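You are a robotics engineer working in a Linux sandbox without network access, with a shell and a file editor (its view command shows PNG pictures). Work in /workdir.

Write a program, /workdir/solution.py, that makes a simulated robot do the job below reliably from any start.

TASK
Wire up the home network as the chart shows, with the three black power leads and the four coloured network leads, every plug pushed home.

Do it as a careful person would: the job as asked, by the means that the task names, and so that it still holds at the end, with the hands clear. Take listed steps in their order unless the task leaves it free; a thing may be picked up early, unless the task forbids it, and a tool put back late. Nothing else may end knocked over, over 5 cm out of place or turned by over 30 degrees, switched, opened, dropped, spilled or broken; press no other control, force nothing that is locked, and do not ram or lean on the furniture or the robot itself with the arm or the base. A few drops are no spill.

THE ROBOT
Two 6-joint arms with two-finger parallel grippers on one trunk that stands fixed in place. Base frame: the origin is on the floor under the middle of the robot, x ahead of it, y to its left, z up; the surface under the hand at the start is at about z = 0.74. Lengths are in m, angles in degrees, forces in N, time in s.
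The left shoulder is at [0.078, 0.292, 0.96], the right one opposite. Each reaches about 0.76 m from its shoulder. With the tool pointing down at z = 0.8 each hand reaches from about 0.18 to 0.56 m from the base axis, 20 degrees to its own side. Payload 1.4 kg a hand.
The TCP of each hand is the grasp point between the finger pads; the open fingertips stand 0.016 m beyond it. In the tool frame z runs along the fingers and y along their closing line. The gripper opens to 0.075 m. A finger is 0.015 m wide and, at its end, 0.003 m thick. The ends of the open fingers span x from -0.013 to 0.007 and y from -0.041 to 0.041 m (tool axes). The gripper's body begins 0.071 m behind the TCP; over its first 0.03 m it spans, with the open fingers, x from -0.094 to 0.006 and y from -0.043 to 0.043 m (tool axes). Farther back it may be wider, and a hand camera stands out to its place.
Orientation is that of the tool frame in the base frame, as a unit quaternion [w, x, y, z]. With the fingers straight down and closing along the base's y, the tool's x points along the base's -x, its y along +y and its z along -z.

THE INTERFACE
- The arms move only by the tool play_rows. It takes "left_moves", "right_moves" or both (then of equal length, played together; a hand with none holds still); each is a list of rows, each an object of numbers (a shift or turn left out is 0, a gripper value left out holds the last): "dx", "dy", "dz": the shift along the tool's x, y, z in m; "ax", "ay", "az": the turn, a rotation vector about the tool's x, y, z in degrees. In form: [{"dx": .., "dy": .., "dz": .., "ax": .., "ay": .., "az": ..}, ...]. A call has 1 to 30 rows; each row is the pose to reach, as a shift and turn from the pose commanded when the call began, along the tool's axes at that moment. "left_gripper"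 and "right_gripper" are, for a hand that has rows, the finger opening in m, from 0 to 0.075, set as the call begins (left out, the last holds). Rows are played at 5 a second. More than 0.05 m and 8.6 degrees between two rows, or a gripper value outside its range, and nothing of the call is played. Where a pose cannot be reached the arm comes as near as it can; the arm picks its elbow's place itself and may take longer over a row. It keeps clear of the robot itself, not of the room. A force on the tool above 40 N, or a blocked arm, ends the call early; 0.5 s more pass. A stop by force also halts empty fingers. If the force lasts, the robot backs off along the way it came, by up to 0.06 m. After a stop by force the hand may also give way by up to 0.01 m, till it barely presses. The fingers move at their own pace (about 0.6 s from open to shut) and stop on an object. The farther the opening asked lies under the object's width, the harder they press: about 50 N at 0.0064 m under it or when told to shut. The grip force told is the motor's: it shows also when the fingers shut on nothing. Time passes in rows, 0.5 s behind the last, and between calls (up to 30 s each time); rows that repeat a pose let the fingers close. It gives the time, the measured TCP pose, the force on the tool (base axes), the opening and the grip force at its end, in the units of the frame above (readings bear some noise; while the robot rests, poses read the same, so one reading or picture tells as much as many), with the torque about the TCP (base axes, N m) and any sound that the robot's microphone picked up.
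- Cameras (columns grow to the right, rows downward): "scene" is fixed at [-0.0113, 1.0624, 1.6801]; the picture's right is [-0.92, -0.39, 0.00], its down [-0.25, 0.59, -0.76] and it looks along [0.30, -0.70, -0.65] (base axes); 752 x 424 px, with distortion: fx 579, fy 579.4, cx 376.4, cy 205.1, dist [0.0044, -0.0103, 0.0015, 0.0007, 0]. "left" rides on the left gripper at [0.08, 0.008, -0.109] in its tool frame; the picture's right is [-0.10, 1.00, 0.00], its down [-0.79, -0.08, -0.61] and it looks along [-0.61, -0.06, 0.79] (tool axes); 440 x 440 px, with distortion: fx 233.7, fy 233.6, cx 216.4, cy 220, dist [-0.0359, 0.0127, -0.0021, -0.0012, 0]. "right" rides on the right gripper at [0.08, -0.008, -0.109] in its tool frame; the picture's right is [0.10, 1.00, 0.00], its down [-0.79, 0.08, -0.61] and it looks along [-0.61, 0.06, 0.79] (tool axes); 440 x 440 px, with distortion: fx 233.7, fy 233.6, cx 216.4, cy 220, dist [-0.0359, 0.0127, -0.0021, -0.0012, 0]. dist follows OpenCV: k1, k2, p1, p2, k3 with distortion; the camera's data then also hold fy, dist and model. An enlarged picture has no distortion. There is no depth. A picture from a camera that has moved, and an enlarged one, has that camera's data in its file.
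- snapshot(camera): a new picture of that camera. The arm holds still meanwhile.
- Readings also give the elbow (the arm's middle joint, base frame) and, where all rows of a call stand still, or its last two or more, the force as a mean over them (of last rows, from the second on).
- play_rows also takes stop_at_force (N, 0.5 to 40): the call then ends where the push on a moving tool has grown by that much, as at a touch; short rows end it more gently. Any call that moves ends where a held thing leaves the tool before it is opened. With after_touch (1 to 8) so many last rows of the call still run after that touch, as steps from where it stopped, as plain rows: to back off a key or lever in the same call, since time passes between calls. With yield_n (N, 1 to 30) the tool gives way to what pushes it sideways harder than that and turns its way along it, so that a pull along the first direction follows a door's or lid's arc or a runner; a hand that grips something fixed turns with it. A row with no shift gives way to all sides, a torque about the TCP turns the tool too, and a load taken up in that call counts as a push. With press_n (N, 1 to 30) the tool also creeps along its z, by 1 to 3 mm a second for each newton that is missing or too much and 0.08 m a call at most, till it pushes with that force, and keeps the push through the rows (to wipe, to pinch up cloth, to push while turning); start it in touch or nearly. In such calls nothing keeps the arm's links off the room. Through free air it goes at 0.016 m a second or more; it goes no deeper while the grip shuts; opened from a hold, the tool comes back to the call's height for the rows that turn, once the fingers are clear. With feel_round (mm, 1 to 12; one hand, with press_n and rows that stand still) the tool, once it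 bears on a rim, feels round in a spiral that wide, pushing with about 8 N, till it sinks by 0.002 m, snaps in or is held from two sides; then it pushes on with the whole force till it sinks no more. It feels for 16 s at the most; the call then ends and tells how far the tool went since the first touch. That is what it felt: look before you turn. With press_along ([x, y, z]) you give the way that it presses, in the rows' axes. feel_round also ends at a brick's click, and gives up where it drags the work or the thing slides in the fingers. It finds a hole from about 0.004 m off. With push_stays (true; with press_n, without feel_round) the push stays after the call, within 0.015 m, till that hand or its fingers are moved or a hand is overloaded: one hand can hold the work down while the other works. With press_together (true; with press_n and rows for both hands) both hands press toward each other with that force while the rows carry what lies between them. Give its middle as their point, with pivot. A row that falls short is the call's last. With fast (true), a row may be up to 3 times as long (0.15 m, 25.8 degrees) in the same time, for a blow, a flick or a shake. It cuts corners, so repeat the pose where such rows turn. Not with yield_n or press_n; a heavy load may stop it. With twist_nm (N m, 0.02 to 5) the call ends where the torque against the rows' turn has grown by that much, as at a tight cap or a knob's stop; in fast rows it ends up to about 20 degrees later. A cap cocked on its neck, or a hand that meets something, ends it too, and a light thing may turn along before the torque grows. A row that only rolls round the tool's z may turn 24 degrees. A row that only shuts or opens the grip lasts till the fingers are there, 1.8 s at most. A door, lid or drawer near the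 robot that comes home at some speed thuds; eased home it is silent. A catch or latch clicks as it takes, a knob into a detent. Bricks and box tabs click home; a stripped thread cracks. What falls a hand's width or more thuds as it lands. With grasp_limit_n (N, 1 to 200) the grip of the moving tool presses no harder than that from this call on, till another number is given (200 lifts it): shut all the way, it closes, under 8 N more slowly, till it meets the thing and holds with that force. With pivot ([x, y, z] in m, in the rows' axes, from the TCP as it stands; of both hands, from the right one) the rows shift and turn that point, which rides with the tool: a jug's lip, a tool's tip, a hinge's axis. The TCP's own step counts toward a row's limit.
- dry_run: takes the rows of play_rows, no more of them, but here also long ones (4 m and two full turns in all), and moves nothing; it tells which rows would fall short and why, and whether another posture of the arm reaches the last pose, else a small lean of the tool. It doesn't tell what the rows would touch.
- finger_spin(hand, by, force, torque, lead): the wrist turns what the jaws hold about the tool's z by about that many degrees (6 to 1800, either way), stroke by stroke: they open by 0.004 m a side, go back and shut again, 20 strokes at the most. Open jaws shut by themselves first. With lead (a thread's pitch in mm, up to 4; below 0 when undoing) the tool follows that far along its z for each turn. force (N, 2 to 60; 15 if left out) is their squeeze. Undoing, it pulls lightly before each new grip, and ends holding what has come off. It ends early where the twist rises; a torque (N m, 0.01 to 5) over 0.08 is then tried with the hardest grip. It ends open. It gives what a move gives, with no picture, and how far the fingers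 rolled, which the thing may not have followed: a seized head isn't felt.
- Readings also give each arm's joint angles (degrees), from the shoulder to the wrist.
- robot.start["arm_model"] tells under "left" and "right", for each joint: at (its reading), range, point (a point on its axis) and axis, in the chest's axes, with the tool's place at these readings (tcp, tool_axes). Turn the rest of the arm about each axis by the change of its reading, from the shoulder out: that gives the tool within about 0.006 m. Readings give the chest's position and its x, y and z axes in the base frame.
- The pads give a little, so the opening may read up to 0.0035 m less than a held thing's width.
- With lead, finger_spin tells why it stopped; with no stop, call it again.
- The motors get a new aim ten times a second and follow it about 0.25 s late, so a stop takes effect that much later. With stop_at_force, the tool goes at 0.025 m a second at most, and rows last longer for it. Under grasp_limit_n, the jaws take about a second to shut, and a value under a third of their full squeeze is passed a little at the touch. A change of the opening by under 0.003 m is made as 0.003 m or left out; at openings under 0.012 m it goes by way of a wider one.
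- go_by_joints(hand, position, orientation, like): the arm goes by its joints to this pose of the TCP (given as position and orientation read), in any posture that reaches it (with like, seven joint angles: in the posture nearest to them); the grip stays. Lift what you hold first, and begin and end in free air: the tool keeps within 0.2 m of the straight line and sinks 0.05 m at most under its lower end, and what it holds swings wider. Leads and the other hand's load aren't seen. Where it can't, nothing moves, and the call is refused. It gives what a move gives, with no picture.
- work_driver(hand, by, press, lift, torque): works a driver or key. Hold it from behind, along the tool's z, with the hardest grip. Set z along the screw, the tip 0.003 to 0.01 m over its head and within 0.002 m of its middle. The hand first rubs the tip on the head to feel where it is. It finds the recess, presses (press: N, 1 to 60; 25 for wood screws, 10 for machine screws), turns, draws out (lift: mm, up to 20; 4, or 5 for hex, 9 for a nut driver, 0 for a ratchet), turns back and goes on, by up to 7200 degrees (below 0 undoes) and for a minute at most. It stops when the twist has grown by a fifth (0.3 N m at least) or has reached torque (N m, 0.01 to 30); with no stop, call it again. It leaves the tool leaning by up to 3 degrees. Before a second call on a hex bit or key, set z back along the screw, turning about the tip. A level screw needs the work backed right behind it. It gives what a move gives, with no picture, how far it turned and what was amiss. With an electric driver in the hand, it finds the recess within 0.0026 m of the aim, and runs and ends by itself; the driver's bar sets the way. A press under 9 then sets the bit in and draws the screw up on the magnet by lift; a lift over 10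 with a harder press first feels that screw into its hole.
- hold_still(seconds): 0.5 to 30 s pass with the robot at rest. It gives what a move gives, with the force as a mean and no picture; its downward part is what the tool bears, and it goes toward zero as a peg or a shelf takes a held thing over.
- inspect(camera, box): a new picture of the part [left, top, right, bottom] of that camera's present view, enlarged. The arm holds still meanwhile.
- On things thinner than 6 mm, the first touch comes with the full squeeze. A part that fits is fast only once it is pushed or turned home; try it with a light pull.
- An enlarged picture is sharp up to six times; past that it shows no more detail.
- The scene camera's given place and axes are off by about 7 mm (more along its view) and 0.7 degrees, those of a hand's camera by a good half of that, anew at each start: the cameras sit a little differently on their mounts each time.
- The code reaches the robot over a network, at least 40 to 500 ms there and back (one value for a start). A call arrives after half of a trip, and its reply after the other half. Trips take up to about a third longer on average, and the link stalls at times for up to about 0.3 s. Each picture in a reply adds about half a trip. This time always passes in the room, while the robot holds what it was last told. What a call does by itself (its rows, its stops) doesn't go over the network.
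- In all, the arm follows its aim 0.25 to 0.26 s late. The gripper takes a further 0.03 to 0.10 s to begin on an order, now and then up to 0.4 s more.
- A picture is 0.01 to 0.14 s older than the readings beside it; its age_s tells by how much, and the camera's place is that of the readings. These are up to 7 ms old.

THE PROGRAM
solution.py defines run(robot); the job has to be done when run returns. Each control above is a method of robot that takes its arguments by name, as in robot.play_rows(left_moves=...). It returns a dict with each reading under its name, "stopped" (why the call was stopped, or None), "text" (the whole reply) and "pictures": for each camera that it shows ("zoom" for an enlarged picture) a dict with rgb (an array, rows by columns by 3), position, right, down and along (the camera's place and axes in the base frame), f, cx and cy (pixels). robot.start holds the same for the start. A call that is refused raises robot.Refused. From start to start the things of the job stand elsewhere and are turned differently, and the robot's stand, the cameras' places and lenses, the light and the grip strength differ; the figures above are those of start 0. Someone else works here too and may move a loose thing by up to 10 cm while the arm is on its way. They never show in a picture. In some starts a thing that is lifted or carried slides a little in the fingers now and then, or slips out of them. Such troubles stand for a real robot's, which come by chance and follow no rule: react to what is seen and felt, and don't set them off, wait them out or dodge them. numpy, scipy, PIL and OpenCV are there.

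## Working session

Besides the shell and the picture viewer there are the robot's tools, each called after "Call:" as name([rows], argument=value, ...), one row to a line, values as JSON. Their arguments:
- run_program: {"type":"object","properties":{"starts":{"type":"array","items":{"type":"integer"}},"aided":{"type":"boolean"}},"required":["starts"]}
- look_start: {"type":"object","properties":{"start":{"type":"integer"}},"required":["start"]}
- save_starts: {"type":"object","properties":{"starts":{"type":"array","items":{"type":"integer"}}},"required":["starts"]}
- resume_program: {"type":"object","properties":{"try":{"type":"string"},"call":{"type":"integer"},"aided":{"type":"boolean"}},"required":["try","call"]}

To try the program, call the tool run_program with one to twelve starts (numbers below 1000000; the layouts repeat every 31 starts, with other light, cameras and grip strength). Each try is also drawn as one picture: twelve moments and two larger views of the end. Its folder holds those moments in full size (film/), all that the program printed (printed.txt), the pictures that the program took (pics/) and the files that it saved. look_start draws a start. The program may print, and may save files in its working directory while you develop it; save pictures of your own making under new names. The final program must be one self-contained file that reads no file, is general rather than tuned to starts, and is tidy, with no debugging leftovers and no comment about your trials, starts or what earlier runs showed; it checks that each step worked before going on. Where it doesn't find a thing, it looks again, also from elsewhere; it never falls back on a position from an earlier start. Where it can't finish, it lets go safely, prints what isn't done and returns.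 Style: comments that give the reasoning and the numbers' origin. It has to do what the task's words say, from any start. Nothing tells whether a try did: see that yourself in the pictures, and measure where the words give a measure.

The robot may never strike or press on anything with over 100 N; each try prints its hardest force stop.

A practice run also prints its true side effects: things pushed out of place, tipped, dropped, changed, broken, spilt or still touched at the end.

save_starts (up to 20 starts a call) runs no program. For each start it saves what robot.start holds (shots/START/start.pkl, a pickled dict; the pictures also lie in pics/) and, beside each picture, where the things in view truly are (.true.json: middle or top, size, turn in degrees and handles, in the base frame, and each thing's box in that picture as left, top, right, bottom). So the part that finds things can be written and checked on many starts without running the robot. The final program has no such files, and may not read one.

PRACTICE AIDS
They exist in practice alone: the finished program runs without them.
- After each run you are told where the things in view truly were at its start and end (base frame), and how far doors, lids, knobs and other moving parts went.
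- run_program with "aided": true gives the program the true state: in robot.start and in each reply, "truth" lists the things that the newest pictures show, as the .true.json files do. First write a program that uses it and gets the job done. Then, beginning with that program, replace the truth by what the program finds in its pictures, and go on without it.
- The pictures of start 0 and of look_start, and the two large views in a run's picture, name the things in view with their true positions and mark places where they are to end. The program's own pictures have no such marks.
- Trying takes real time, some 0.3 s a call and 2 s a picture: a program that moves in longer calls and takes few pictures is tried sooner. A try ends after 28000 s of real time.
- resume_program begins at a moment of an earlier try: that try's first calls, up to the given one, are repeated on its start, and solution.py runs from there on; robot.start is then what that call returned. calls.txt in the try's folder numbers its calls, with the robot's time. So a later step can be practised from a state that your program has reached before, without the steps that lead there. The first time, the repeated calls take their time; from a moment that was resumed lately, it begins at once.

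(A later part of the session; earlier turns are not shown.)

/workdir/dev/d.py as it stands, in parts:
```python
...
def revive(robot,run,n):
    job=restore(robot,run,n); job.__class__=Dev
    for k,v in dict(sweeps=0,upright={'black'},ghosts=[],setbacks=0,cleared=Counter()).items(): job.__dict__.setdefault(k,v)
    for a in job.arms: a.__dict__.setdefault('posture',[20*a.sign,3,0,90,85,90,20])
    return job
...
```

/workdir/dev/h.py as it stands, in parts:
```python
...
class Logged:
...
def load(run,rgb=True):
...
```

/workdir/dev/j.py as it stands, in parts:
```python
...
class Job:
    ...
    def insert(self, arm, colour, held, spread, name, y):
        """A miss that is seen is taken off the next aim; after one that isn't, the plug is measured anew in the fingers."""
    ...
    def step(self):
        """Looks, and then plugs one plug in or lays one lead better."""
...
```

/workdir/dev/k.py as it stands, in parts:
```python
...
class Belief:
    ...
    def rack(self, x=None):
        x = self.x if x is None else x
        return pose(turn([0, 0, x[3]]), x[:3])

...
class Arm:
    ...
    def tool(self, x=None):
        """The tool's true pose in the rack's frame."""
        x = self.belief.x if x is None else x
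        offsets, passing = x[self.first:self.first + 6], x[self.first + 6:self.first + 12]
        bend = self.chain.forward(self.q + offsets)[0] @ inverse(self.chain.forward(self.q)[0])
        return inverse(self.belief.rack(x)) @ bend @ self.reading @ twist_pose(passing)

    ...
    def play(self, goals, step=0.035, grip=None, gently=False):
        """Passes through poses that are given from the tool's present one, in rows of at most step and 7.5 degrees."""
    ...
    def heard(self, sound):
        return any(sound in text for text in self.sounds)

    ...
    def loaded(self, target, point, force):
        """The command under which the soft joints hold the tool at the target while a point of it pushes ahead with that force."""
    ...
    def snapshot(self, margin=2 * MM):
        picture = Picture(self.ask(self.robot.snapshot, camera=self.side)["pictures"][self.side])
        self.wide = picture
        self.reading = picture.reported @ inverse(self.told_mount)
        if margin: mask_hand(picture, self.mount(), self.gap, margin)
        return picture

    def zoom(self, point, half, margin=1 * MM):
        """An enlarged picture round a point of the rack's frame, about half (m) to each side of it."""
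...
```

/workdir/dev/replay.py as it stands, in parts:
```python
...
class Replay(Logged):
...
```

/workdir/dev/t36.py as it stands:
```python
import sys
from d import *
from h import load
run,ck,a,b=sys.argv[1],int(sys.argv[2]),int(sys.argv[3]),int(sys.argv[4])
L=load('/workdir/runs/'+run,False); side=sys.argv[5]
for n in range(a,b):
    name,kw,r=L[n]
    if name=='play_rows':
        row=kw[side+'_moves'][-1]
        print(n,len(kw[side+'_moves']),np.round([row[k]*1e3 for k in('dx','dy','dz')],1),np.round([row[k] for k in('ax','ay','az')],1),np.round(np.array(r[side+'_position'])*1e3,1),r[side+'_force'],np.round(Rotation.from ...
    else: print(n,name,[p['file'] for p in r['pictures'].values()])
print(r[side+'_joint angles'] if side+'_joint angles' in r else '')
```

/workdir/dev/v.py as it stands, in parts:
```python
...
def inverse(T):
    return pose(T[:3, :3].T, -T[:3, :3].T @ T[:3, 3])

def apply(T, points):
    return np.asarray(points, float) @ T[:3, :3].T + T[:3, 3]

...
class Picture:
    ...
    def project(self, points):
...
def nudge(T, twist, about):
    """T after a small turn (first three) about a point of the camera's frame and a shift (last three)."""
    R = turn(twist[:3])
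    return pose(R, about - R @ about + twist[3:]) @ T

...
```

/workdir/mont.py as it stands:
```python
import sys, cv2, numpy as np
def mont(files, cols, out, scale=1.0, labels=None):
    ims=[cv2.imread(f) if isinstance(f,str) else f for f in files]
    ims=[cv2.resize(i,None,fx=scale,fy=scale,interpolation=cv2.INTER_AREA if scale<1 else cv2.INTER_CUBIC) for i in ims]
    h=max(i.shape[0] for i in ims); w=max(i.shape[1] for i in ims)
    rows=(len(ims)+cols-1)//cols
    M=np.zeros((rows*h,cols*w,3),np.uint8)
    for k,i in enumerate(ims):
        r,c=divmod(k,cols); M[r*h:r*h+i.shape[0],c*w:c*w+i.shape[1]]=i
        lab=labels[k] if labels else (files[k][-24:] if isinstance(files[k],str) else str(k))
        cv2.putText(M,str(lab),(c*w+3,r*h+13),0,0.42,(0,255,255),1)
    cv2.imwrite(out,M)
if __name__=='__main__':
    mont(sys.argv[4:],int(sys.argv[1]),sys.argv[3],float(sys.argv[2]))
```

```bash
cd /workdir/dev; n() { awk -v a=$2 -v b=$3 '{k=substr($1,2)+0; if (k>=a && k<=b) print}' /workdir/runs/$1/notes.txt | grep -v "seen share" | cut -c1-170; }; n 032_start53 371 560; echo; n 032_start47 351 520
```

```text
#371   plug [-145.2 -142.     6.5][70.6 -0.5 -1.3] hand [  8.2  13.5 -78.5][ 72.4   7.6 -25.2] 0.93
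#371   latch -9 -2 0.94
#371 PLAN blue switch 2 right 0.43 (-145,-142,7|71,-0) other (0,-313,45|0,-0)
#374   plug [-145.7 -139.2    6.8][69.4 -2.9 -3.6] hand [  5.9   0.4 -88. ][-1.4 -1.9 -3.9] 0.95
#377   plug [-145.9 -139.5    8.1][69.4 -3.  -3.9] hand [ -1.6   3.7 -35. ][-0.4 -0.4 -3.7] 0.94
#377 grasp 0.27 0.028 0.022 0.176
#382 shut 0.013 [1.3 0.5 0.5] [ 0.9 -0.1 -0.9]
#385   plug [-120.9 -173.1   69. ][  0.8 -32.1   0.3] hand [-3.1  0.5 -1.5][ 0.6 -0.9 -0.4] 0.92
#404 push failed 32 [-6.4, 0.1, 0.3] [[-2.1, -0.6, 1.7]] [10.1, -1.8, 1.9] [-29.1  -5.1  -3.7]
#408   plug [-116.7 -172.4   69.3][ -0.4 -30.7  -0.2] hand [-3.4  0.6 -1.4][ 0.3 -1.2 -0.4] 0.92
#423 push failed 32 [-7.7, -0.6, 0.2] [[-2.9, -0.3, 0.5]] [9.7, -1.1, 1.8] [-27.8  -2.5  -3.9]
#427   plug [-118.5 -174.8   70.7][ -0.3 -30.7  -0.3] hand [-3.6  0.6 -1.4][ 0.1 -1.5 -0.3] 0.89
#441 push failed 32 [-7.8, 0.4, -0.3] [[-2.7, -0.2, 2.1]] [9.6, -1.8, 1.7] [-28.7  -4.7  -2.7]
#445   plug [-117.1 -174.    69.9][ -0.1 -30.3  -0.2] hand [-3.8  0.6 -1.3][ 0.1 -1.2 -0.2] 0.89
#455 push failed 16 [-8.8, 0.4, -0.0] [[-3.4, 2.0, 1.2]] [-1.7, 1.4, 1.0] [-16.9  -1.3   3.7]
#459   plug [-116.8 -172.5   70.9][ -0.1 -30.3   0.3] hand [-4.   0.5 -1.3][ 0.1 -1.2 -0.1] 0.92
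#476 push failed 32 [-8.9, -0.1, 0.3] [[-2.8, -0.9, 1.6]] [9.0, -2.2, 1.8] [-25.7  -2.9  -3.2]
#480   plug [-116.2 -171.9   70.1][  0.3 -30.4   0.5] hand [-4.2  0.5 -1.2][ 0.2 -1.1 -0.1] 0.92
#495 push failed 32 [-6.5, -1.7, 0.5] [[-3.3, -2.2, 1.0]] [9.0, -1.8, 2.1] [-29.8  -3.4  -1.3]
#500 TROUBLE the blue plug won't go into switch 2
#530   plug [ -67.6 -170.5    5.8][27.9 -2.7 -7.7] hand [ 21.2   6.7 -72.1][ 29.1  19.7 -20. ] 0.97
#530   latch -12 -8 0.97
#530 PLAN blue switch 2 right 0.0 (-67,-171,5|28,-3) other (0,-313,45|0,-0)
#533   plug [ -67.6 -169.6    6.2][27.8 -2.8 -7.3] hand [  5.5   8.7 -87.7][ 0.7  0.4 -3.9] 0.95
#536   plug [ -67.4 -169.9    6.7][27.7 -2.7 -7.7] hand [ -0.4  -0.4 -38.6][-0.5 -0.5 -6.1] 0.95
#536 grasp 0.0 0.028 0.0 0.0
#542 shut 0.0127 [ 1.4 -0.2  0.9] [-1.4 -0.8  2.1]
#545   plug [-117.5 -173.9   70.2][  0.3 -31.3   0.2] hand [-1.2  0.2 -1.3][ 0.3 -0.2  0.3] 0.91
#556 push HOME 20 [-9.7, 0.2, -0.2] [[-2.0, -0.9, 1.0]] [6.5, -1.0, 2.2] [-17.4  -2.8  -2.2]

#351   plug [-153.8 -123.7    7.3][77.   0.2  0.1] hand [  8.3  15.5 -78.2][ 78.5   5.2 -24.8] 0.95
#351   latch -9 -3 0.95
#351 PLAN blue switch 2 right 0.51 (-154,-124,8|77,1) other (0,-313,45|0,-0)
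#354   plug [-154.8 -121.1    7.4][76.5 -0.5 -1.3] hand [  1.5   1.3 -89.4][-0.9 -1.1 -1.3] 0.95
#357   plug [-155.2 -121.4    9.2][76.5 -0.8 -1.7] hand [  0.9  -0.1 -34.1][-0.5 -0.4 -1.8] 0.97
#357 grasp 0.45 0.028 0.022 0.176
#365 shut 0.013 [1.4 0.7 0.2] [-1.   0.8  0.7]
#368   plug [-116.4 -172.6   71.2][  1.3 -28.1   0.8] hand [0.1 0.2 0.9][1.2 2.5 0.1] 0.9
#383   tip [2.3 0.9]
#383 push failed 8 [-7.3, 0.4, 2.4] [[-5.3, 0.0, 2.1]] [-5.3, 0.0, 2.1] [-10.9  -1.5   2.3]
#396   tip [-1.3 -1.9]
#398 push failed 16 [-8.3, -1.8, -0.0] [[-5.9, -2.6, -1.1]] [-4.3, -2.6, -0.8] [-15.6  -1.8   2.1]
#402   plug [-118.5 -175.    71. ][ -0.7 -29.5  -0.1] hand [-0.1  0.3  1.1][0.6 3.5 0.2] 0.9
#417 push failed 32 [-8.3, -1.7, 0.9] [[-2.5, -0.8, 0.6]] [10.2, -1.3, 3.3] [-26.9  -3.3  -7.2]
#421   plug [-116.8 -173.4   72.7][ -1.  -30.2   0.4] hand [-0.   0.2  1.2][0.2 3.9 0.3] 0.92
#433   tip [0.6 0.8]
#439 push failed 32 [-7.8, -0.6, 2.1] [[-5.6, -1.2, 1.8]] [9.8, -1.1, 3.8] [-24.   -1.5 -11.7]
#443   plug [-118.1 -174.    71. ][ -1.  -30.7   0.2] hand [-0.   0.2  1.1][-0.1  3.7  0.3] 0.92
#457 push failed 32 [-9.5, -0.6, -0.4] [[-1.5, -1.3, 0.1]] [10.0, -1.6, 2.8] [-22.7  -0.8  -2. ]
#462 TROUBLE stopped in row 1 (right hand): the arm was blocked (hand on something outside); the comman
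#492   plug [ -60.1 -191.4    6.1][24.3 -0.7 -9.1] hand [ 17.4   4.6 -73.7][ 25.5  22.2 -20.1] 0.97
#492   latch -12 -10 0.97
#492 PLAN blue switch 2 right 0.0 (-60,-191,6|24,-1) other (0,-313,45|0,-0)
#495   plug [ -60.5 -191.3    6.7][24.2 -1.3 -8.8] hand [  1.4   9.7 -85.8][ 0.8 -0.1 -4.1] 0.95
#498   plug [ -60.3 -191.5    6.8][24.1 -1.2 -9.3] hand [ -0.5   0.  -36.9][-0.2 -0.3 -6.2] 0.95
#498 grasp 0.0 0.028 0.0 0.0
#505 shut 0.0128 [-0.1 -0.4 -0.3] [0.2 0.3 0.9]
#508   plug [-117.1 -176.2   69. ][ -0.3 -30.    0.1] hand [-0.1 -0.   0.1][0.1 1.  0.4] 0.88
```

```bash
cd /workdir/dev; python t36.py 032_start53 0 384 407 right | cut -c1-170; python t36.py 032_start53 0 545 558 right | cut -c1-170
```

```text
384 11 [  7.5 -36.9  -0. ] [21.1 25.2 66.8] [373.1 -94.5 829.1] [-3.0, -2.2, -0.8] [-179.5    3.8 -180. ] 
385 inspect ['430_zoom.png']
386 8 [-91.4  -0.8  37.8] [  0.7 -32.1   0.5] [465.9 -96.1 798.9] [-1.8, -1.7, 0.8] [ 179.8   36.  -178.9] 
387 snapshot ['432_right.png']
388 inspect ['433_zoom.png']
389 2 [-1.3  1.3  2.1] [-0.5  0.   0. ] [467.  -95.3 797.1] [-2.5, -0.9, 0.7] [ 179.8   35.6 -179.2] 
390 2 [-1.6  0.8  0.6] [-0.2 -0.2 -0.1] [469.  -95.2 797.7] [-1.9, -0.8, -0.3] [ 179.9   35.7 -179.7] 
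391 2 [-0.4  0.8  0.2] [ 0.1 -0.1 -0. ] [469.2 -94.9 797.2] [-2.0, -1.1, 0.1] [ 180.    35.7 -179.6] 
392 2 [-0.5  0.6 -0.1] [ 0.1 -0.1  0. ] [469.  -93.  797.6] [-0.1, -0.6, 1.1] [-179.9   36.  -179.6] 
393 2 [-0.4 -0.6  0.2] [0.1 0.  0.1] [469.  -93.  797.6] [0.5, -0.2, 0.1] [-179.9   35.9 -179.6] 
394 2 [-0.4 -0.6  0.2] [ 0.1 -0.1  0.1] [469.2 -94.  797.1] [0.1, 0.0, 1.4] [ 180.    36.  -179.6] 
395 2 [-0.5  0.  -0.1] [0.1 0.  0. ] [470.1 -94.  797.2] [-1.1, -1.6, 1.0] [ 179.9   36.  -179.5] 
396 3 [-5.7  0.   3.4] [ 0.  0. -0.] [478.2 -93.8 798. ] [-1.9, -1.5, 1.3] [ 179.9   36.4 -179.3] 
397 3 [-14.8   2.4   2.8] [-0.3 -2.7  0.9] [481.  -94.4 799.6] [-3.3, -0.1, 0.6] [ 179.6   36.3 -179.3] 
398 3 [-15.9   2.4   3.8] [-0.3 -2.7  1. ] [482.6 -94.5 799.8] [-11.3, -1.2, 0.7] [-179.8   35.4 -178.7] 
399 3 [-14.1   2.5   2.6] [-0.3 -2.7  1. ] [483.4 -94.7 799.7] [-14.4, -2.9, 2.6] [-179.5   34.9 -178.5] 
400 3 [-14.1   2.5   2.7] [-0.3 -2.7  1. ] [484.3 -95.1 799.5] [-15.5, -0.7, 2.2] [-179.9   34.9 -178.9] 
401 3 [-14.    2.3   2.8] [-0.2 -2.6  1.1] [491.5 -94.9 798.6] [-12.3, -1.7, -6.4] [ 179.5   35.6 -179.5] 
402 3 [-13.3   2.5   2.2] [-0.3 -2.6  1. ] [492.9 -95.5 799.2] [-14.9, -0.3, -5.6] [ 179.5   35.6 -179.5] 
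403 3 [-13.3   2.3   2.3] [-0.2 -2.6  1.1] [493.8 -96.  799.7] [-25.2, -2.6, -7.2] [ 179.4   35.6 -179.6] 
404 3 [-13.2   2.7   2.3] [-0.3 -2.6  1.2] [494.7 -95.8 799.9] [-29.1, -5.1, -3.7] [ 179.3   35.7 -179.5] 
405 6 [109.2 -29.3 -54.9] [ 2.2 21.2 -8.4] [464.9 -96.2 797.3] [0.4, -0.2, -1.2] [-179.9   35.7 -179.2] 
406 3 [ 28.4   2.  -20.6] [-0.2 -0.2  0.1] [428.9 -92.8 797.4] [1.2, 1.6, -1.9] [-179.7   35.7 -178.9] 
[34.4, 28.9, 0.0, 117.0, 3.8, 110.0, 28.9]
545 inspect ['595_zoom.png']
546 8 [-87.9   0.2  39.7] [  0.1 -31.3   0.5] [463.4 -92.3 795.4] [-1.8, -0.3, 0.3] [ 179.2   35.3 -179.9] 
547 snapshot ['598_right.png']
548 inspect ['599_zoom.png']
549 2 [-3.1 -1.1  0.7] [-0.2 -0.1 -0.4] [465.9 -94.2 796.4] [-2.6, -2.3, 0.1] [ 179.9   35.2 -179.7] 
550 2 [-1.7  0.   0.1] [-0.  -0.1 -0.1] [468.8 -93.8 797.6] [-3.0, -1.1, 0.3] [ 179.7   35.4 -179.9] 
551 3 [-5.5 -0.4  3.5] [ 0.1  0.  -0.3] [473.7 -94.1 797.8] [-3.0, -1.4, 0.4] [-179.3   34.9 -179.4] 
552 3 [-14.9   2.5   2.7] [-0.3 -2.7  0.9] [477.4 -95.2 798.5] [-8.0, -0.2, 0.5] [-179.4   34.5 -179.3] 
553 3 [-16.    2.4   3.7] [-0.3 -2.7  1. ] [481.4 -95.2 799.2] [-6.6, 0.6, 1.3] [-179.4   34.7 -179.3] 
554 3 [-14.2   2.4   2.5] [-0.3 -2.7  1. ] [483.  -95.5 799.6] [-12.8, -1.5, 0.7] [-179.3   34.4 -179.4] 
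555 3 [-14.1   2.5   2.7] [-0.3 -2.7  1. ] [484.7 -95.3 799.9] [-16.6, -2.7, 1.7] [-179.5   34.4 -179.3] 
556 3 [-14.3   2.3   2.8] [-0.2 -2.7  1. ] [489.7 -95.4 800.4] [-17.4, -2.8, -2.2] [-179.8   35.  -179.7] snap
557 4 [ 63.1 -15.1 -17.4] [ 1.4 13.4 -4.9] [484.9 -93.5 798.4] [1.8, 0.9, -0.6] [-179.2   35.  -179.9] 
[29.4, 36.6, 0.0, 103.3, 8.6, 106.1, 24.2]
```

```bash
cd /workdir; rm -f tmp/a.png; R=runs/032_start53; python mont.py 3 0.75 tmp/a.png $R/plug_0371.jpg $R/pics/430_zoom.png $R/pics/433_zoom.png $R/plug_0530.jpg $R/pics/595_zoom.png $R/pics/599_zoom.png; python -c "
from PIL import Image; print(Image.open('/workdir/tmp/a.png').size)"
```

```text
(990, 660)
```

View /workdir/tmp/a.png

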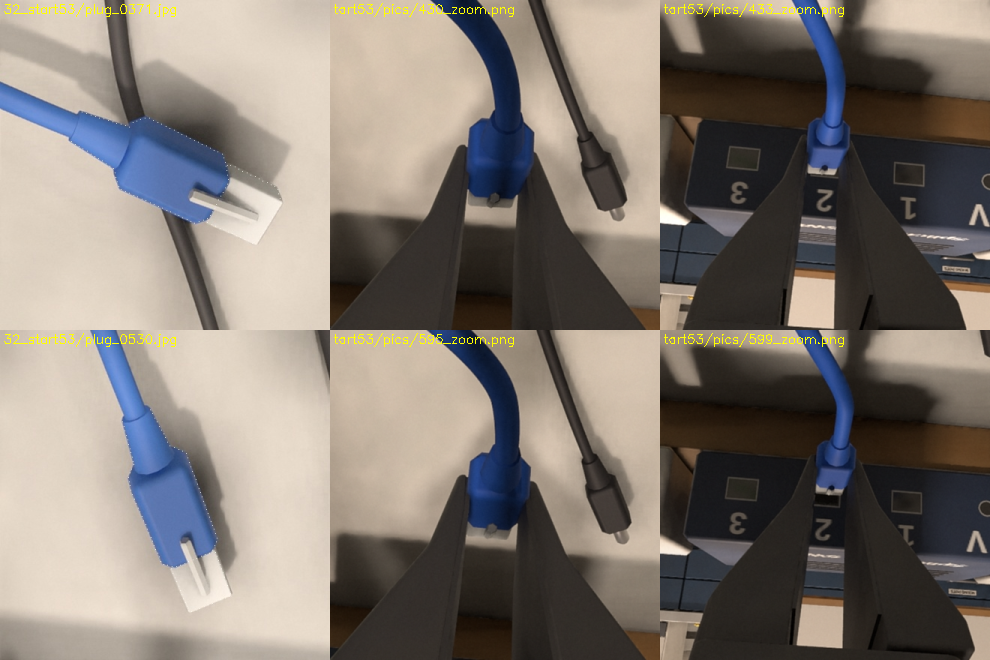

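```bash
cd /workdir/dev; cat > t42.py <<'E'
import re,glob,sys,numpy as np
np.set_printoptions(precision=1,suppress=True,linewidth=200)
rows=[]
for run in sorted(glob.glob('/workdir/runs/03[0-9]_*')):
    for l in open(run+'/notes.txt'):
        m=re.match(r'#\d+ PLAN (\w+) (\w+ \w+) (\w+)',l)
        if m: col,port,side=m[1],m[2],m[3]
        m=re.match(r'#\d+\s+plug .* hand \[(.*?)\]\[(.*?)\]',l)
        if m: hand=np.array((m[1]+' '+m[2]).replace('-',' -').split(),float)
        m=re.match(r'#(\d+) push (\w+) (\d+) .* \[(\S+), (\S+), (\S+)\] \[',l)
        if m and (m[2]=='HOME' or float(m[4])>4): rows.append((m[2]=='HOME',int(m[3]),float(m[4]),hand,col,port,run[-11:],m[1]))
for r in rows:
    if not r[0] or r[1]>=28: print(*r)
for c in (True,False):
    H=np.array([r[3] for r in rows if r[0] and (r[4]=='black')==c]); print(len(H)); print(np.percentile(H,[0,2,10,50,90,98,100],axis=0))
E
python t42.py
```

```text
True 28 8.7 [-1.   0.1  1.2 -0.4  4.7  0. ] green switch 3 030_start10 816
True 28 7.7 [ 0.  -0.1  1.  -1.   5.5 -0. ] green wall STUDY 030_start10 878
True 28 7.5 [ 0.6 -0.   1.  -0.1  5.6  0. ] blue switch 2 030_start11 117
True 28 8.9 [ 1.2  0.1 -0.8  0.2  0.8 -0.2] red modem LAN 030_start11 644
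True 28 7.7 [-0.2  0.1  0.9 -0.3  5.1 -0.1] green switch 3 030_start11 936
True 28 9.4 [ 0.9  0.2  0.5  0.4  0.6 -0.2] black modem 9V 030_start13 431
True 28 8.1 [ 1.8  0.2 -0.   0.1  0.3 -0. ] black modem 9V 030_start14 621
True 28 9.2 [ 0.6  0.2 -0.   0.3  1.1 -0.1] black backup 9V 030_start14 687
True 28 11.2 [ 0.8  0.1  0.9  0.5  0.6 -0.1] black backup 12V /030_start2 681
False 32 10.6 [ 0.1  0.   0.3 -0.2  1.2 -0. ] green switch 3 /030_start3 644
False 32 10.8 [ 0.3  0.1  0.2 -0.3  1.3 -0.1] green switch 3 /030_start3 666
False 32 10.4 [ 0.9  0.1 -0.2  0.1  0.7 -0.2] green switch 3 /030_start3 750
True 28 9.6 [ 0.3  0.1 -0.5 -0.1 -0.4 -0.1] black switch 5V /031_start1 589
False 32 9.5 [-1.1  0.2  0.7 -0.7  1.6  0. ] blue switch 2 032_start40 548
False 32 9.4 [-1.   0.2  0.7 -0.9  2.2 -0. ] blue switch 2 032_start40 566
False 32 9.2 [-1.   0.1  0.8 -1.   2.5 -0. ] blue switch 2 032_start40 590
False 32 10.0 [-1.   0.1  0.8 -1.   2.5 -0. ] blue switch 2 032_start40 607
False 32 9.2 [-1.   0.1  0.8 -1.1  2.7 -0.1] blue switch 2 032_start40 626
False 32 8.5 [-1.   0.1  0.8 -1.   3.  -0. ] blue switch 2 032_start40 644
False 32 10.2 [-0.1  0.3  1.1  0.6  3.5  0.2] blue switch 2 032_start47 417
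False 32 9.8 [-0.   0.2  1.2  0.2  3.9  0.3] blue switch 2 032_start47 439
False 32 10.0 [-0.   0.2  1.1 -0.1  3.7  0.3] blue switch 2 032_start47 457
True 28 7.2 [0.4 0.  1.7 0.1 1.8 0.3] yellow switch 1 032_start47 795
True 32 7.3 [ 0.1  0.4 -0.7  0.2 -1.6  0.1] black backup 12V 032_start49 1015
False 32 7.4 [-0.6  0.2 -0.9  0.1  0.1 -0.1] black backup 9V 032_start49 1104
False 32 8.6 [-0.3  0.3 -0.9  0.2  0.6 -0.1] black backup 9V 032_start49 1122
False 32 8.6 [-0.1  0.3 -1.1  0.3  0.6 -0.2] black backup 9V 032_start49 1141
True 32 10.5 [ 0.9  0.2 -0.6  0.2  1.4 -0.4] red modem LAN 032_start49 1309
True 28 9.3 [ 1.3  0.2 -0.3  0.1  1.5  0.1] red router WAN 032_start51 1061
True 28 7.8 [ 1.7  0.   0.2 -0.2  1.5  0.1] blue wall LOFT 032_start53 353
False 32 10.1 [-3.1  0.5 -1.5  0.6 -0.9 -0.4] blue switch 2 032_start53 404
False 32 9.7 [-3.4  0.6 -1.4  0.3 -1.2 -0.4] blue switch 2 032_start53 423
False 32 9.6 [-3.6  0.6 -1.4  0.1 -1.5 -0.3] blue switch 2 032_start53 441
False 32 9.0 [-4.   0.5 -1.3  0.1 -1.2 -0.1] blue switch 2 032_start53 476
False 32 9.0 [-4.2  0.5 -1.2  0.2 -1.1 -0.1] blue switch 2 032_start53 495
True 28 10.4 [ 1.6  0.2  0.9 -0.1  0.9  0.2] red modem LAN 032_start53 1179
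True 28 8.9 [ 0.6  0.3  0.8  0.2  1.7 -0.4] red router WAN 032_start59 1007
149
[[ -3.5  -0.4  -3.3  -0.8 -15.7  -0.4]
 [ -1.1  -0.2  -1.3  -0.4  -3.2  -0.3]
 [ -0.6  -0.1  -0.7  -0.3  -0.8  -0.2]
 [  0.4   0.2   0.    0.2   0.5   0. ]
 [  1.7   0.4   0.9   0.5   1.4   0.1]
 [  4.1   0.5   1.2   0.7   2.3   0.2]
 [  6.4   0.9   1.6   0.9   3.9   0.3]]
193
[[-3.7 -0.8 -8.  -1.8 -0.6 -0.5]
 [-1.  -0.3 -1.1 -0.8 -0.2 -0.5]
 [-0.4 -0.1 -0.6 -0.4  0.4 -0.3]
 [ 0.4  0.   0.2  0.   1.1  0. ]
 [ 1.4  0.3  0.9  0.3  1.9  0.4]
 [ 2.   0.4  1.5  0.7  5.2  0.6]
 [ 4.4  0.4  2.2  0.8  8.7  0.8]]
```

```bash
cd /workdir/dev; cat replay.py e8.py resume.json; ls /workdir/runs/032_start53/ck_* | head -20 | xargs -n1 basename | tr '\n' ' '; ls /workdir/runs/032_start47/ck_* | xargs -n1 basename | tr '\n' ' '; sed -n 404,408p /workdir/runs/032_start53/calls.txt | cut -c1-100; du -sh /workdir/runs; df -h /workdir | tail -1
```

```text
from d import *
from h import load
import h, k as K, d as D
class Replay(Logged):
    Refused=KeyError
    def __init__(s,run,n):
        s.__dict__.update(L=load('/workdir/runs/'+run,False),n=n,run=run); s.start=s.fix(s.L[0][2])
    def fix(s,r):
        for c,p in (r.get('pictures') or {}).items():
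            if p['file']: p['rgb']=cv2.imread(f"/workdir/runs/{s.run}/pics/{p['file']}")[...,::-1].copy()
        return r
    def __getattr__(s,name):
        def call(**kw):
            s.n+=1; nm,kw0,r=s.L[s.n]
            assert nm==name,(s.n,nm,name)
            return s.fix(r)
        return call
class Quiet(Dev):
    def note(s,*w): print(f'#{s.robot.n}',*[fmt(x) if isinstance(x,np.ndarray) and x.shape==(4,4) else x for x in w])
    def show(s,*a): pass
def replay(run,n):
    have=sorted(int(f[-8:-4]) for f in glob.glob(f'/workdir/runs/{run}/ck_*')); n=max(x for x in have if x<=n)
    r=Replay(run,n); job=revive(r,run,n); job.__class__=Quiet; return job
import d,os,json
def run(robot):
    cfg=json.load(open('/workdir/dev/resume.json')); s=os.getcwd().split('start')[-1]
    run,n,steps,d.SCENE=cfg[s]
    d.run(robot,resume=(run,n),steps=steps)
{"9":["020_start9",72,3,true],"18":["020_start18",72,2,true],"6":["018_start6",72,2,true]}
ck_0072.pkl ck_0108.pkl ck_0130.pkl ck_0158.pkl ck_0183.pkl ck_0206.pkl ck_0232.pkl ck_0254.pkl ck_0276.pkl ck_0296.pkl ck_0316.pkl ck_0368.pkl ck_0526.pkl ck_0569.pkl ck_0615.pkl ck_0662.pkl ck_0707.pkl ck_0751.pkl ck_0798.pkl ck_0864.pkl ck_0072.pkl ck_0106.pkl ck_0127.pkl ck_0150.pkl ck_0169.pkl ck_0193.pkl ck_0214.pkl ck_0236.pkl ck_0259.pkl ck_0281.pkl ck_0302.pkl ck_0348.pkl ck_0488.pkl ck_0534.pkl ck_0576.pkl ck_0620.pkl ck_0664.pkl ck_0707.pkl ck_0749.pkl ck_0811.pkl ck_0852.pkl ck_0899.pkl ck_0942.pkl ck_0989.pkl ck_1035.pkl 404 691.3 s play_rows
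405 693.2 s play_rows
406 694.5 s play_rows
407 696.4 s play_rows
408 696.6 s inspect
20G	/workdir/runs
/dev/vda        252G   22G   60G  27% /
```

```bash
cd /workdir/dev; cat > e9.py <<'E'
"""Replays a try offline from a checkpoint up to a call, then goes on live."""
from replay import *
import json
class Hybrid(Logged):
    def __init__(s,robot,run,n,until):
        Logged.__init__(s,robot); s.old=Replay(run,n); s.n=n; s.until=until; s.start=s.old.start
    def __getattr__(s,name):
        def call(**kw):
            if s.n<s.until:
                s.n+=1; return getattr(s.old,name)(**kw)
            return Logged.__getattr__(s,name)(**kw)
        return call
def hybrid(robot,run,until):
    have=sorted(int(f[-8:-4]) for f in glob.glob(f'/workdir/runs/{run}/ck_*')); n=max(x for x in have if x<=until)
    return revive(Hybrid(robot,run,n,until),run,n)
E
cat > e10.py <<'E'
from e9 import *
import k as K
class Stop(Exception): pass
CFG={'53':('032_start53',404),'47':('032_start47',417),'40':('032_start40',548)}
def run(robot):
    name,until=CFG[os.getcwd().split('start')[-1]]
    job=hybrid(robot,name,until); R=job.robot
    note=job.note
    def spy(*w):
        note(*w)
        if w[0]=='push' and R.n>=until:
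            import sys; f=sys._getframe(1).f_locals; arm,held,port,command,at=f['arm'],f['held'],f['port'],f['command'],f['at']
            p=Picture(R.snapshot(camera='scene')['pictures']['scene']); L=apply(inverse(p.reported)@job.belief.rack(),port[:3,3]); c=p.project(L); r=36
            R.inspect(camera='scene',box=[int(c[0]-r),int(c[1]-r),int(c[0]+r),int(c[1]+r)])
            arm.zoom(port[:3,3],0.03)
            for lean in (2,4,6,8):
                T=at(8*MM); T=nudge(T,np.r_[0,-np.radians(lean),0,0,0,0],apply(T@held,[-0.012,0,0]))
                pushing=arm.loaded(T,held[:3,3],30); arm.play([inverse(command)@pushing]*3); command=pushing
                print('lean',lean,np.round(((arm.tool()@held)[:3,3]-port[:3,3])/MM,1),arm.force,arm.sounds)
                if arm.heard('snap'): break
            raise Stop
    job.note=spy
    try: job.step()
    except (Stop,Trouble) as e: print(repr(e))
E
cat > /workdir/solution.py <<'E'
import sys
sys.path.insert(0,"/workdir/dev")
from e10 import run
E
mkdir -p /tmp/x/start53 && cd /tmp/x/start53 && mkdir -p pics && PYTHONPATH=/workdir/dev timeout 300 python - <<'E'
import e10
class R:
    Refused=KeyError; start={}
    def __getattr__(s,n): raise SystemExit('live call '+n)
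e10.run(R())
E
tail -3 notes.txt
```

```text
Traceback (most recent call last):
  File "<stdin>", line 1, in <module>
  File "/workdir/dev/e10.py", line 1, in <module>
    from e9 import *
  File "/workdir/dev/e9.py", line 2, in <module>
    from replay import *
  File "/workdir/dev/replay.py", line 1, in <module>
    from d import *
  File "/workdir/dev/d.py", line 2, in <module>
    from j import *
  File "/workdir/dev/j.py", line 1, in <module>
    from c import *
  File "/workdir/dev/c.py", line 1, in <module>
    from s import *
  File "/workdir/dev/s.py", line 1, in <module>
    from k import *
  File "/workdir/dev/k.py", line 1, in <module>
    from p import *
  File "/workdir/dev/p.py", line 1, in <module>
    from r import *
  File "/workdir/dev/r.py", line 1, in <module>
    from v import *
  File "/workdir/dev/v.py", line 1, in <module>
    import numpy as np, cv2
ModuleNotFoundError: No module named 'cv2'
tail: cannot open 'notes.txt' for reading: No such file or directory
```

Call:
resume_program(try="032_start53", call=404)

```text
start 53: the program ran to its end; ended at 709 s after 9 calls; force stops 0; side effects: none; picture: runs/033_start53/film.png
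truly, at the start (base frame, m): network lead middle [0.353, 0.377, 0.743]; network plug middle [0.45, 0.423, 0.746], turned -79.0 degrees; network plug middle [0.46, 0.37, 0.746], turned -79.0 degrees; power lead middle [0.332, 0.222, 0.744]; power plug middle [0.405, 0.293, 0.746], turned -63.0 degrees; power plug middle [0.439, 0.251, 0.746], turned -64.0 degrees; power lead middle [0.342, 0.186, 0.744]; power plug middle [0.446, 0.213, 0.746], turned -88.0 degrees; power plug middle [0.445, 0.158, 0.746], turned -92.0 degrees; network lead middle [0.345, 0.109, 0.743]; network plug middle [0.453, 0.109, 0.746], turned -105.0 degrees; network plug middle [0.44, 0.056, 0.746], turned -105.0 degrees; power lead middle [0.331, -0.056, 0.743]; power plug middle [0.415, 0.009, 0.746], turned -67.0 degrees; power plug middle [0.436, -0.041, 0.746], turned -67.0 degrees; network lead middle [0.272, -0.08, 0.745]
truly, at the end (base frame, m): network lead middle [0.329, 0.432, 0.743]; network plug middle [0.431, 0.474, 0.746], turned -79.0 degrees; network plug middle [0.432, 0.423, 0.746], turned -78.0 degrees; power lead middle [0.329, 0.305, 0.744]; power plug middle [0.403, 0.381, 0.746], turned -58.0 degrees; power plug middle [0.433, 0.334, 0.746], turned -57.0 degrees; power lead middle [0.331, 0.247, 0.744]; power plug middle [0.434, 0.258, 0.746], turned -107.0 degrees; power plug middle [0.431, 0.204, 0.746], turned -102.0 degrees; network lead middle [0.331, 0.103, 0.743]; network plug middle [0.435, 0.128, 0.746], turned -92.0 degrees; network plug middle [0.435, 0.074, 0.746], turned -89.0 degrees; power lead middle [0.33, -0.06, 0.743]; power plug middle [0.415, 0.009, 0.746], turned -67.0 degrees; power plug middle [0.432, -0.044, 0.746], turned -59.0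 degrees; network lead middle [0.396, -0.169, 0.767]
lean 2 [ 9.4 -1.2  2.1] [-15.9   0.7  -2.7] []
lean 4 [10.3 -1.2  2.3] [-13.1   2.2  -2.4] []
lean 6 [10.3 -1.1  2.2] [-11.9   1.4  -5.1] []
lean 8 [10.4 -1.3  2.3] [-12.4   1.4  -6.3] []
Stop()
```

Call:
resume_program(try="032_start47", call=417)

```text
start 47: the program ran to its end; ended at 667 s after 9 calls; force stops 0; side effects: none; picture: runs/034_start47/film.png
truly, at the start (base frame, m): network lead middle [0.347, 0.302, 0.743]; network plug middle [0.439, 0.357, 0.746], turned -74.0 degrees; network plug middle [0.454, 0.305, 0.746], turned -73.0 degrees; power lead middle [0.323, 0.217, 0.743]; power plug middle [0.424, 0.253, 0.746], turned -85.0 degrees; power plug middle [0.429, 0.199, 0.746], turned -85.0 degrees; power lead middle [0.364, 0.12, 0.743]; power plug middle [0.467, 0.147, 0.746], turned -90.0 degrees; power plug middle [0.467, 0.093, 0.746], turned -90.0 degrees; network lead middle [0.354, 0.011, 0.743]; network plug middle [0.458, 0.041, 0.746], turned -88.0 degrees; network plug middle [0.459, -0.013, 0.746], turned -88.0 degrees; power lead middle [0.347, -0.14, 0.743]; power plug middle [0.424, -0.065, 0.746], turned -60.0 degrees; power plug middle [0.45, -0.112, 0.746], turned -60.0 degrees; network lead middle [0.268, -0.148, 0.744]
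truly, at the end (base frame, m): network lead middle [0.329, 0.383, 0.743]; network plug middle [0.43, 0.424, 0.746], turned -80.0 degrees; network plug middle [0.435, 0.369, 0.746], turned -83.0 degrees; power lead middle [0.324, 0.292, 0.743]; power plug middle [0.423, 0.332, 0.746], turned -78.0 degrees; power plug middle [0.429, 0.279, 0.746], turned -86.0 degrees; power lead middle [0.331, 0.17, 0.743]; power plug middle [0.434, 0.212, 0.746], turned -76.0 degrees; power plug middle [0.434, 0.157, 0.746], turned -82.0 degrees; network lead middle [0.33, 0.036, 0.743]; network plug middle [0.433, 0.079, 0.746], turned -79.0 degrees; network plug middle [0.434, 0.028, 0.746], turned -78.0 degrees; power lead middle [0.347, -0.14, 0.743]; power plug middle [0.424, -0.065, 0.746], turned -59.0 degrees; power plug middle [0.45, -0.112, 0.746], turned -60.0 degrees; network lead middle [0.391, -0.238, 0.756]
lean 2 [ 2.2  0.9 -0. ] [ 5.6  2.5 -5. ] []
lean 4 [1.8 1.5 1. ] [  9.4   4.  -12.7] []
lean 6 [-3.5  1.1  1.4] [ 10.3   3.7 -14.3] []
lean 8 [-8.2 -3.9  7. ] [ 1.5 -0.3 -0.8] []
Stop()
```

```bash
cd /workdir; rm -f tmp/a.png; ls runs/033_start53/pics runs/034_start47/pics | grep png | tr '\n' ' '; python mont.py 2 1.0 tmp/a.png runs/033_start53/pics/*zoom.png runs/034_start47/pics/*zoom.png; python - <<'E'
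import sys; sys.path.insert(0,'/workdir/dev')
from h import load
for r in ('033_start53','034_start47'):
    for n,kw,x in load('/workdir/runs/'+r,False)[:8]:
        print(n,x.get('clock'),x.get('right_position'),x.get('right_force'),x.get('stopped'),[l for l in x['text'].split('\n') if not l.startswith(('left_','right_','clock','chest'))][:3] if n in('play_rows','start') else '')
E
```

```text
452_scene.png 453_zoom.png 454_zoom.png 464_scene.png 465_zoom.png 466_zoom.png start 691.3 [0.4946, -0.0958, 0.8001] [-28.9, -4.4, -4.4] None ["right joints allow a turn about the tool's z of: [90.0, -140.0]"]
snapshot None None None None 
inspect None None None None 
inspect None None None None 
play_rows 702.1 [0.4938, -0.0953, 0.7996] [-15.9, 0.7, -2.7] None ["right joints allow a turn about the tool's z of: [90.0, -140.0]"]
play_rows 703.4 [0.4942, -0.0952, 0.7991] [-13.1, 2.2, -2.4] None ["right joints allow a turn about the tool's z of: [90.0, -140.0]"]
play_rows 704.7 [0.4938, -0.095, 0.7981] [-11.9, 1.4, -5.1] None ["right joints allow a turn about the tool's z of: [90.0, -140.0]"]
play_rows 706.0 [0.4936, -0.0952, 0.7975] [-12.4, 1.4, -6.3] None ["right joints allow a turn about the tool's z of: [90.0, -140.0]"]
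start 648.9 [0.4934, -0.1473, 0.7981] [-26.3, -3.6, -7.8] None ["right joints allow a turn about the tool's z of: [100.0, -140.0]"]
snapshot None None None None 
inspect None None None None 
inspect None None None None 
play_rows 660.4 [0.4856, -0.1457, 0.7944] [5.6, 2.5, -5.0] None ["right joints allow a turn about the tool's z of: [100.0, -140.0]"]
play_rows 661.6 [0.4849, -0.1452, 0.7945] [9.4, 4.0, -12.7] None ["right joints allow a turn about the tool's z of: [100.0, -140.0]"]
play_rows 662.8 [0.4795, -0.1456, 0.7946] [10.3, 3.7, -14.3] None ["right joints allow a turn about the tool's z of: [100.0, -140.0]"]
play_rows 664.0 [0.4746, -0.1502, 0.7996] [1.5, -0.3, -0.8] None ["right joints allow a turn about the tool's z of: [100.0, -140.0]"]
```

View /workdir/tmp/a.png

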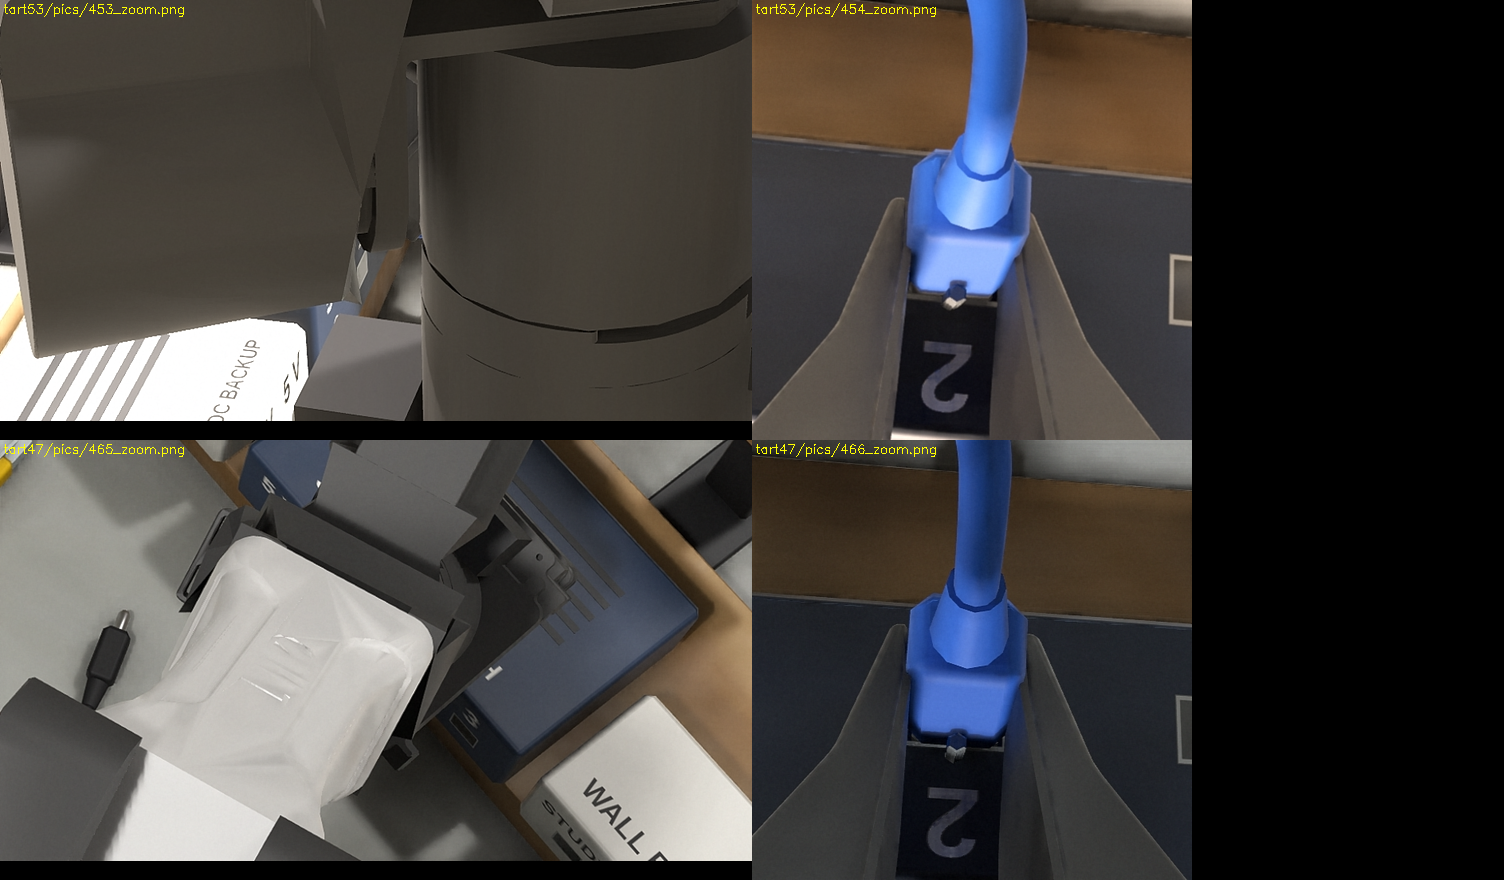

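```bash
cd /workdir; python - <<'E'
import sys; sys.path.insert(0,'/workdir/dev')
from h import load
for r in ('033_start53','034_start47'):
    for n,kw,x in load('/workdir/runs/'+r,False)[7:]:
        print(n,x.get('clock'),x.get('right_position'),x.get('right_force'),x.get('right_finger_gap'),x.get('heard'))
import glob,collections
c=collections.Counter()
for r in glob.glob('/workdir/runs/032_*'):
    for i,(n,kw,x) in enumerate(load(r,False)):
        if x.get('heard'): c[str(x['heard'])]+=1
        if x.get('heard') and 'snap' not in str(x['heard']): print(r[-7:],i,x['heard'])
print(c)
for r,a,b in (('032_start53',395,406),('032_start47',408,419)):
    for i,(n,kw,x) in list(enumerate(load('/workdir/runs/'+r,False)))[a:b]: print(i,x.get('clock'),x.get('right_position'),x.get('right_force'),x.get('right_ft_torque'),x.get('right_finger_gap'))
E
ls runs/033_start53 runs/033_start53/film
```

```text
play_rows 706.0 [0.4936, -0.0952, 0.7975] [-12.4, 1.4, -6.3] 0.0127 None
play_rows 707.5 [0.4934, -0.0911, 0.7983] [-13.9, 0.7, -7.7] 0.0238 None
play_rows 709.0 [0.5068, -0.0868, 0.903] [2.9, 1.3, -0.1] 0.0238 None
play_rows 664.0 [0.4746, -0.1502, 0.7996] [1.5, -0.3, -0.8] 0.0128 None
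play_rows 665.4 [0.4746, -0.1495, 0.7995] [1.8, 0.3, -1.4] 0.0238 None
play_rows 666.8 [0.4462, -0.1496, 0.8605] [2.9, 1.6, -0.6] 0.0238 None
Counter({'snap': 159})
395 679.7 [0.4701, -0.094, 0.7972] [-1.1, -1.6, 1.0] [0.0, 0.02, -0.01] 0.0127
396 681.0 [0.4782, -0.0938, 0.798] [-1.9, -1.5, 1.3] [-0.02, -0.01, -0.03] 0.0127
397 682.3 [0.481, -0.0944, 0.7996] [-3.3, -0.1, 0.6] [-0.02, 0.04, 0.01] 0.0127
398 683.6 [0.4826, -0.0945, 0.7998] [-11.3, -1.2, 0.7] [-0.02, -0.05, 0.01] 0.0127
399 684.9 [0.4834, -0.0947, 0.7997] [-14.4, -2.9, 2.6] [0.0, -0.02, -0.04] 0.0127
400 686.1 [0.4843, -0.0951, 0.7995] [-15.5, -0.7, 2.2] [-0.04, 0.04, -0.05] 0.0127
401 687.4 [0.4915, -0.0949, 0.7986] [-12.3, -1.7, -6.4] [-0.03, 0.32, 0.0] 0.0127
402 688.7 [0.4929, -0.0955, 0.7992] [-14.9, -0.3, -5.6] [0.03, 0.15, 0.04] 0.0127
403 690.0 [0.4938, -0.096, 0.7997] [-25.2, -2.6, -7.2] [0.09, -0.26, 0.01] 0.0127
404 691.3 [0.4947, -0.0958, 0.7999] [-29.1, -5.1, -3.7] [0.37, -0.38, -0.01] 0.0127
405 693.2 [0.4649, -0.0962, 0.7973] [0.4, -0.2, -1.2] [0.04, -0.02, -0.05] 0.0127
408 638.0 [0.4689, -0.147, 0.796] [0.4, -0.3, 1.2] [0.04, 0.03, 0.0] 0.013
409 639.2 [0.4752, -0.148, 0.7955] [-3.5, -0.6, -1.2] [0.01, -0.07, 0.01] 0.013
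410 640.4 [0.4766, -0.1489, 0.7958] [-3.2, 0.1, 1.1] [-0.04, 0.05, -0.03] 0.013
411 641.6 [0.481, -0.1472, 0.7954] [-6.8, -2.3, -2.3] [0.02, 0.11, -0.01] 0.013
412 642.9 [0.4848, -0.1471, 0.7956] [-7.5, -0.5, -4.6] [-0.02, 0.22, 0.01] 0.013
413 644.1 [0.4866, -0.1471, 0.7961] [-12.2, -2.6, -5.6] [0.03, 0.23, 0.0] 0.013
414 645.3 [0.4883, -0.1473, 0.7963] [-14.2, -0.4, -3.2] [0.01, 0.19, -0.06] 0.013
415 646.5 [0.4916, -0.1475, 0.797] [-14.5, -0.4, -5.4] [-0.07, 0.06, -0.03] 0.013
416 647.6 [0.4926, -0.1474, 0.7973] [-20.1, -1.2, -3.6] [0.04, -0.29, 0.0] 0.013
417 648.9 [0.4935, -0.1475, 0.7979] [-26.9, -3.3, -7.2] [0.23, -0.49, -0.01] 0.013
418 650.9 [0.4645, -0.1455, 0.7948] [2.6, 1.0, -1.7] [0.02, 0.0, 0.03] 0.013
runs/033_start53:
calls.txt
film
film.png
held_0385.pkl
log.pkl
lying_0371.pkl
lying_0374.pkl
lying_0377.pkl
notes.txt
pics
plug_0371.jpg
plug_0374.jpg
plug_0377.jpg
plug_0385.jpg
printed.txt
solution.py
top_0368.jpg

runs/033_start53/film:
00_0s.png
01_25s.png
02_55s.png
03_95s.png
04_134s.png
05_170s.png
06_213s.png
07_281s.png
08_351s.png
09_485s.png
10_606s.png
11_709s.png
```

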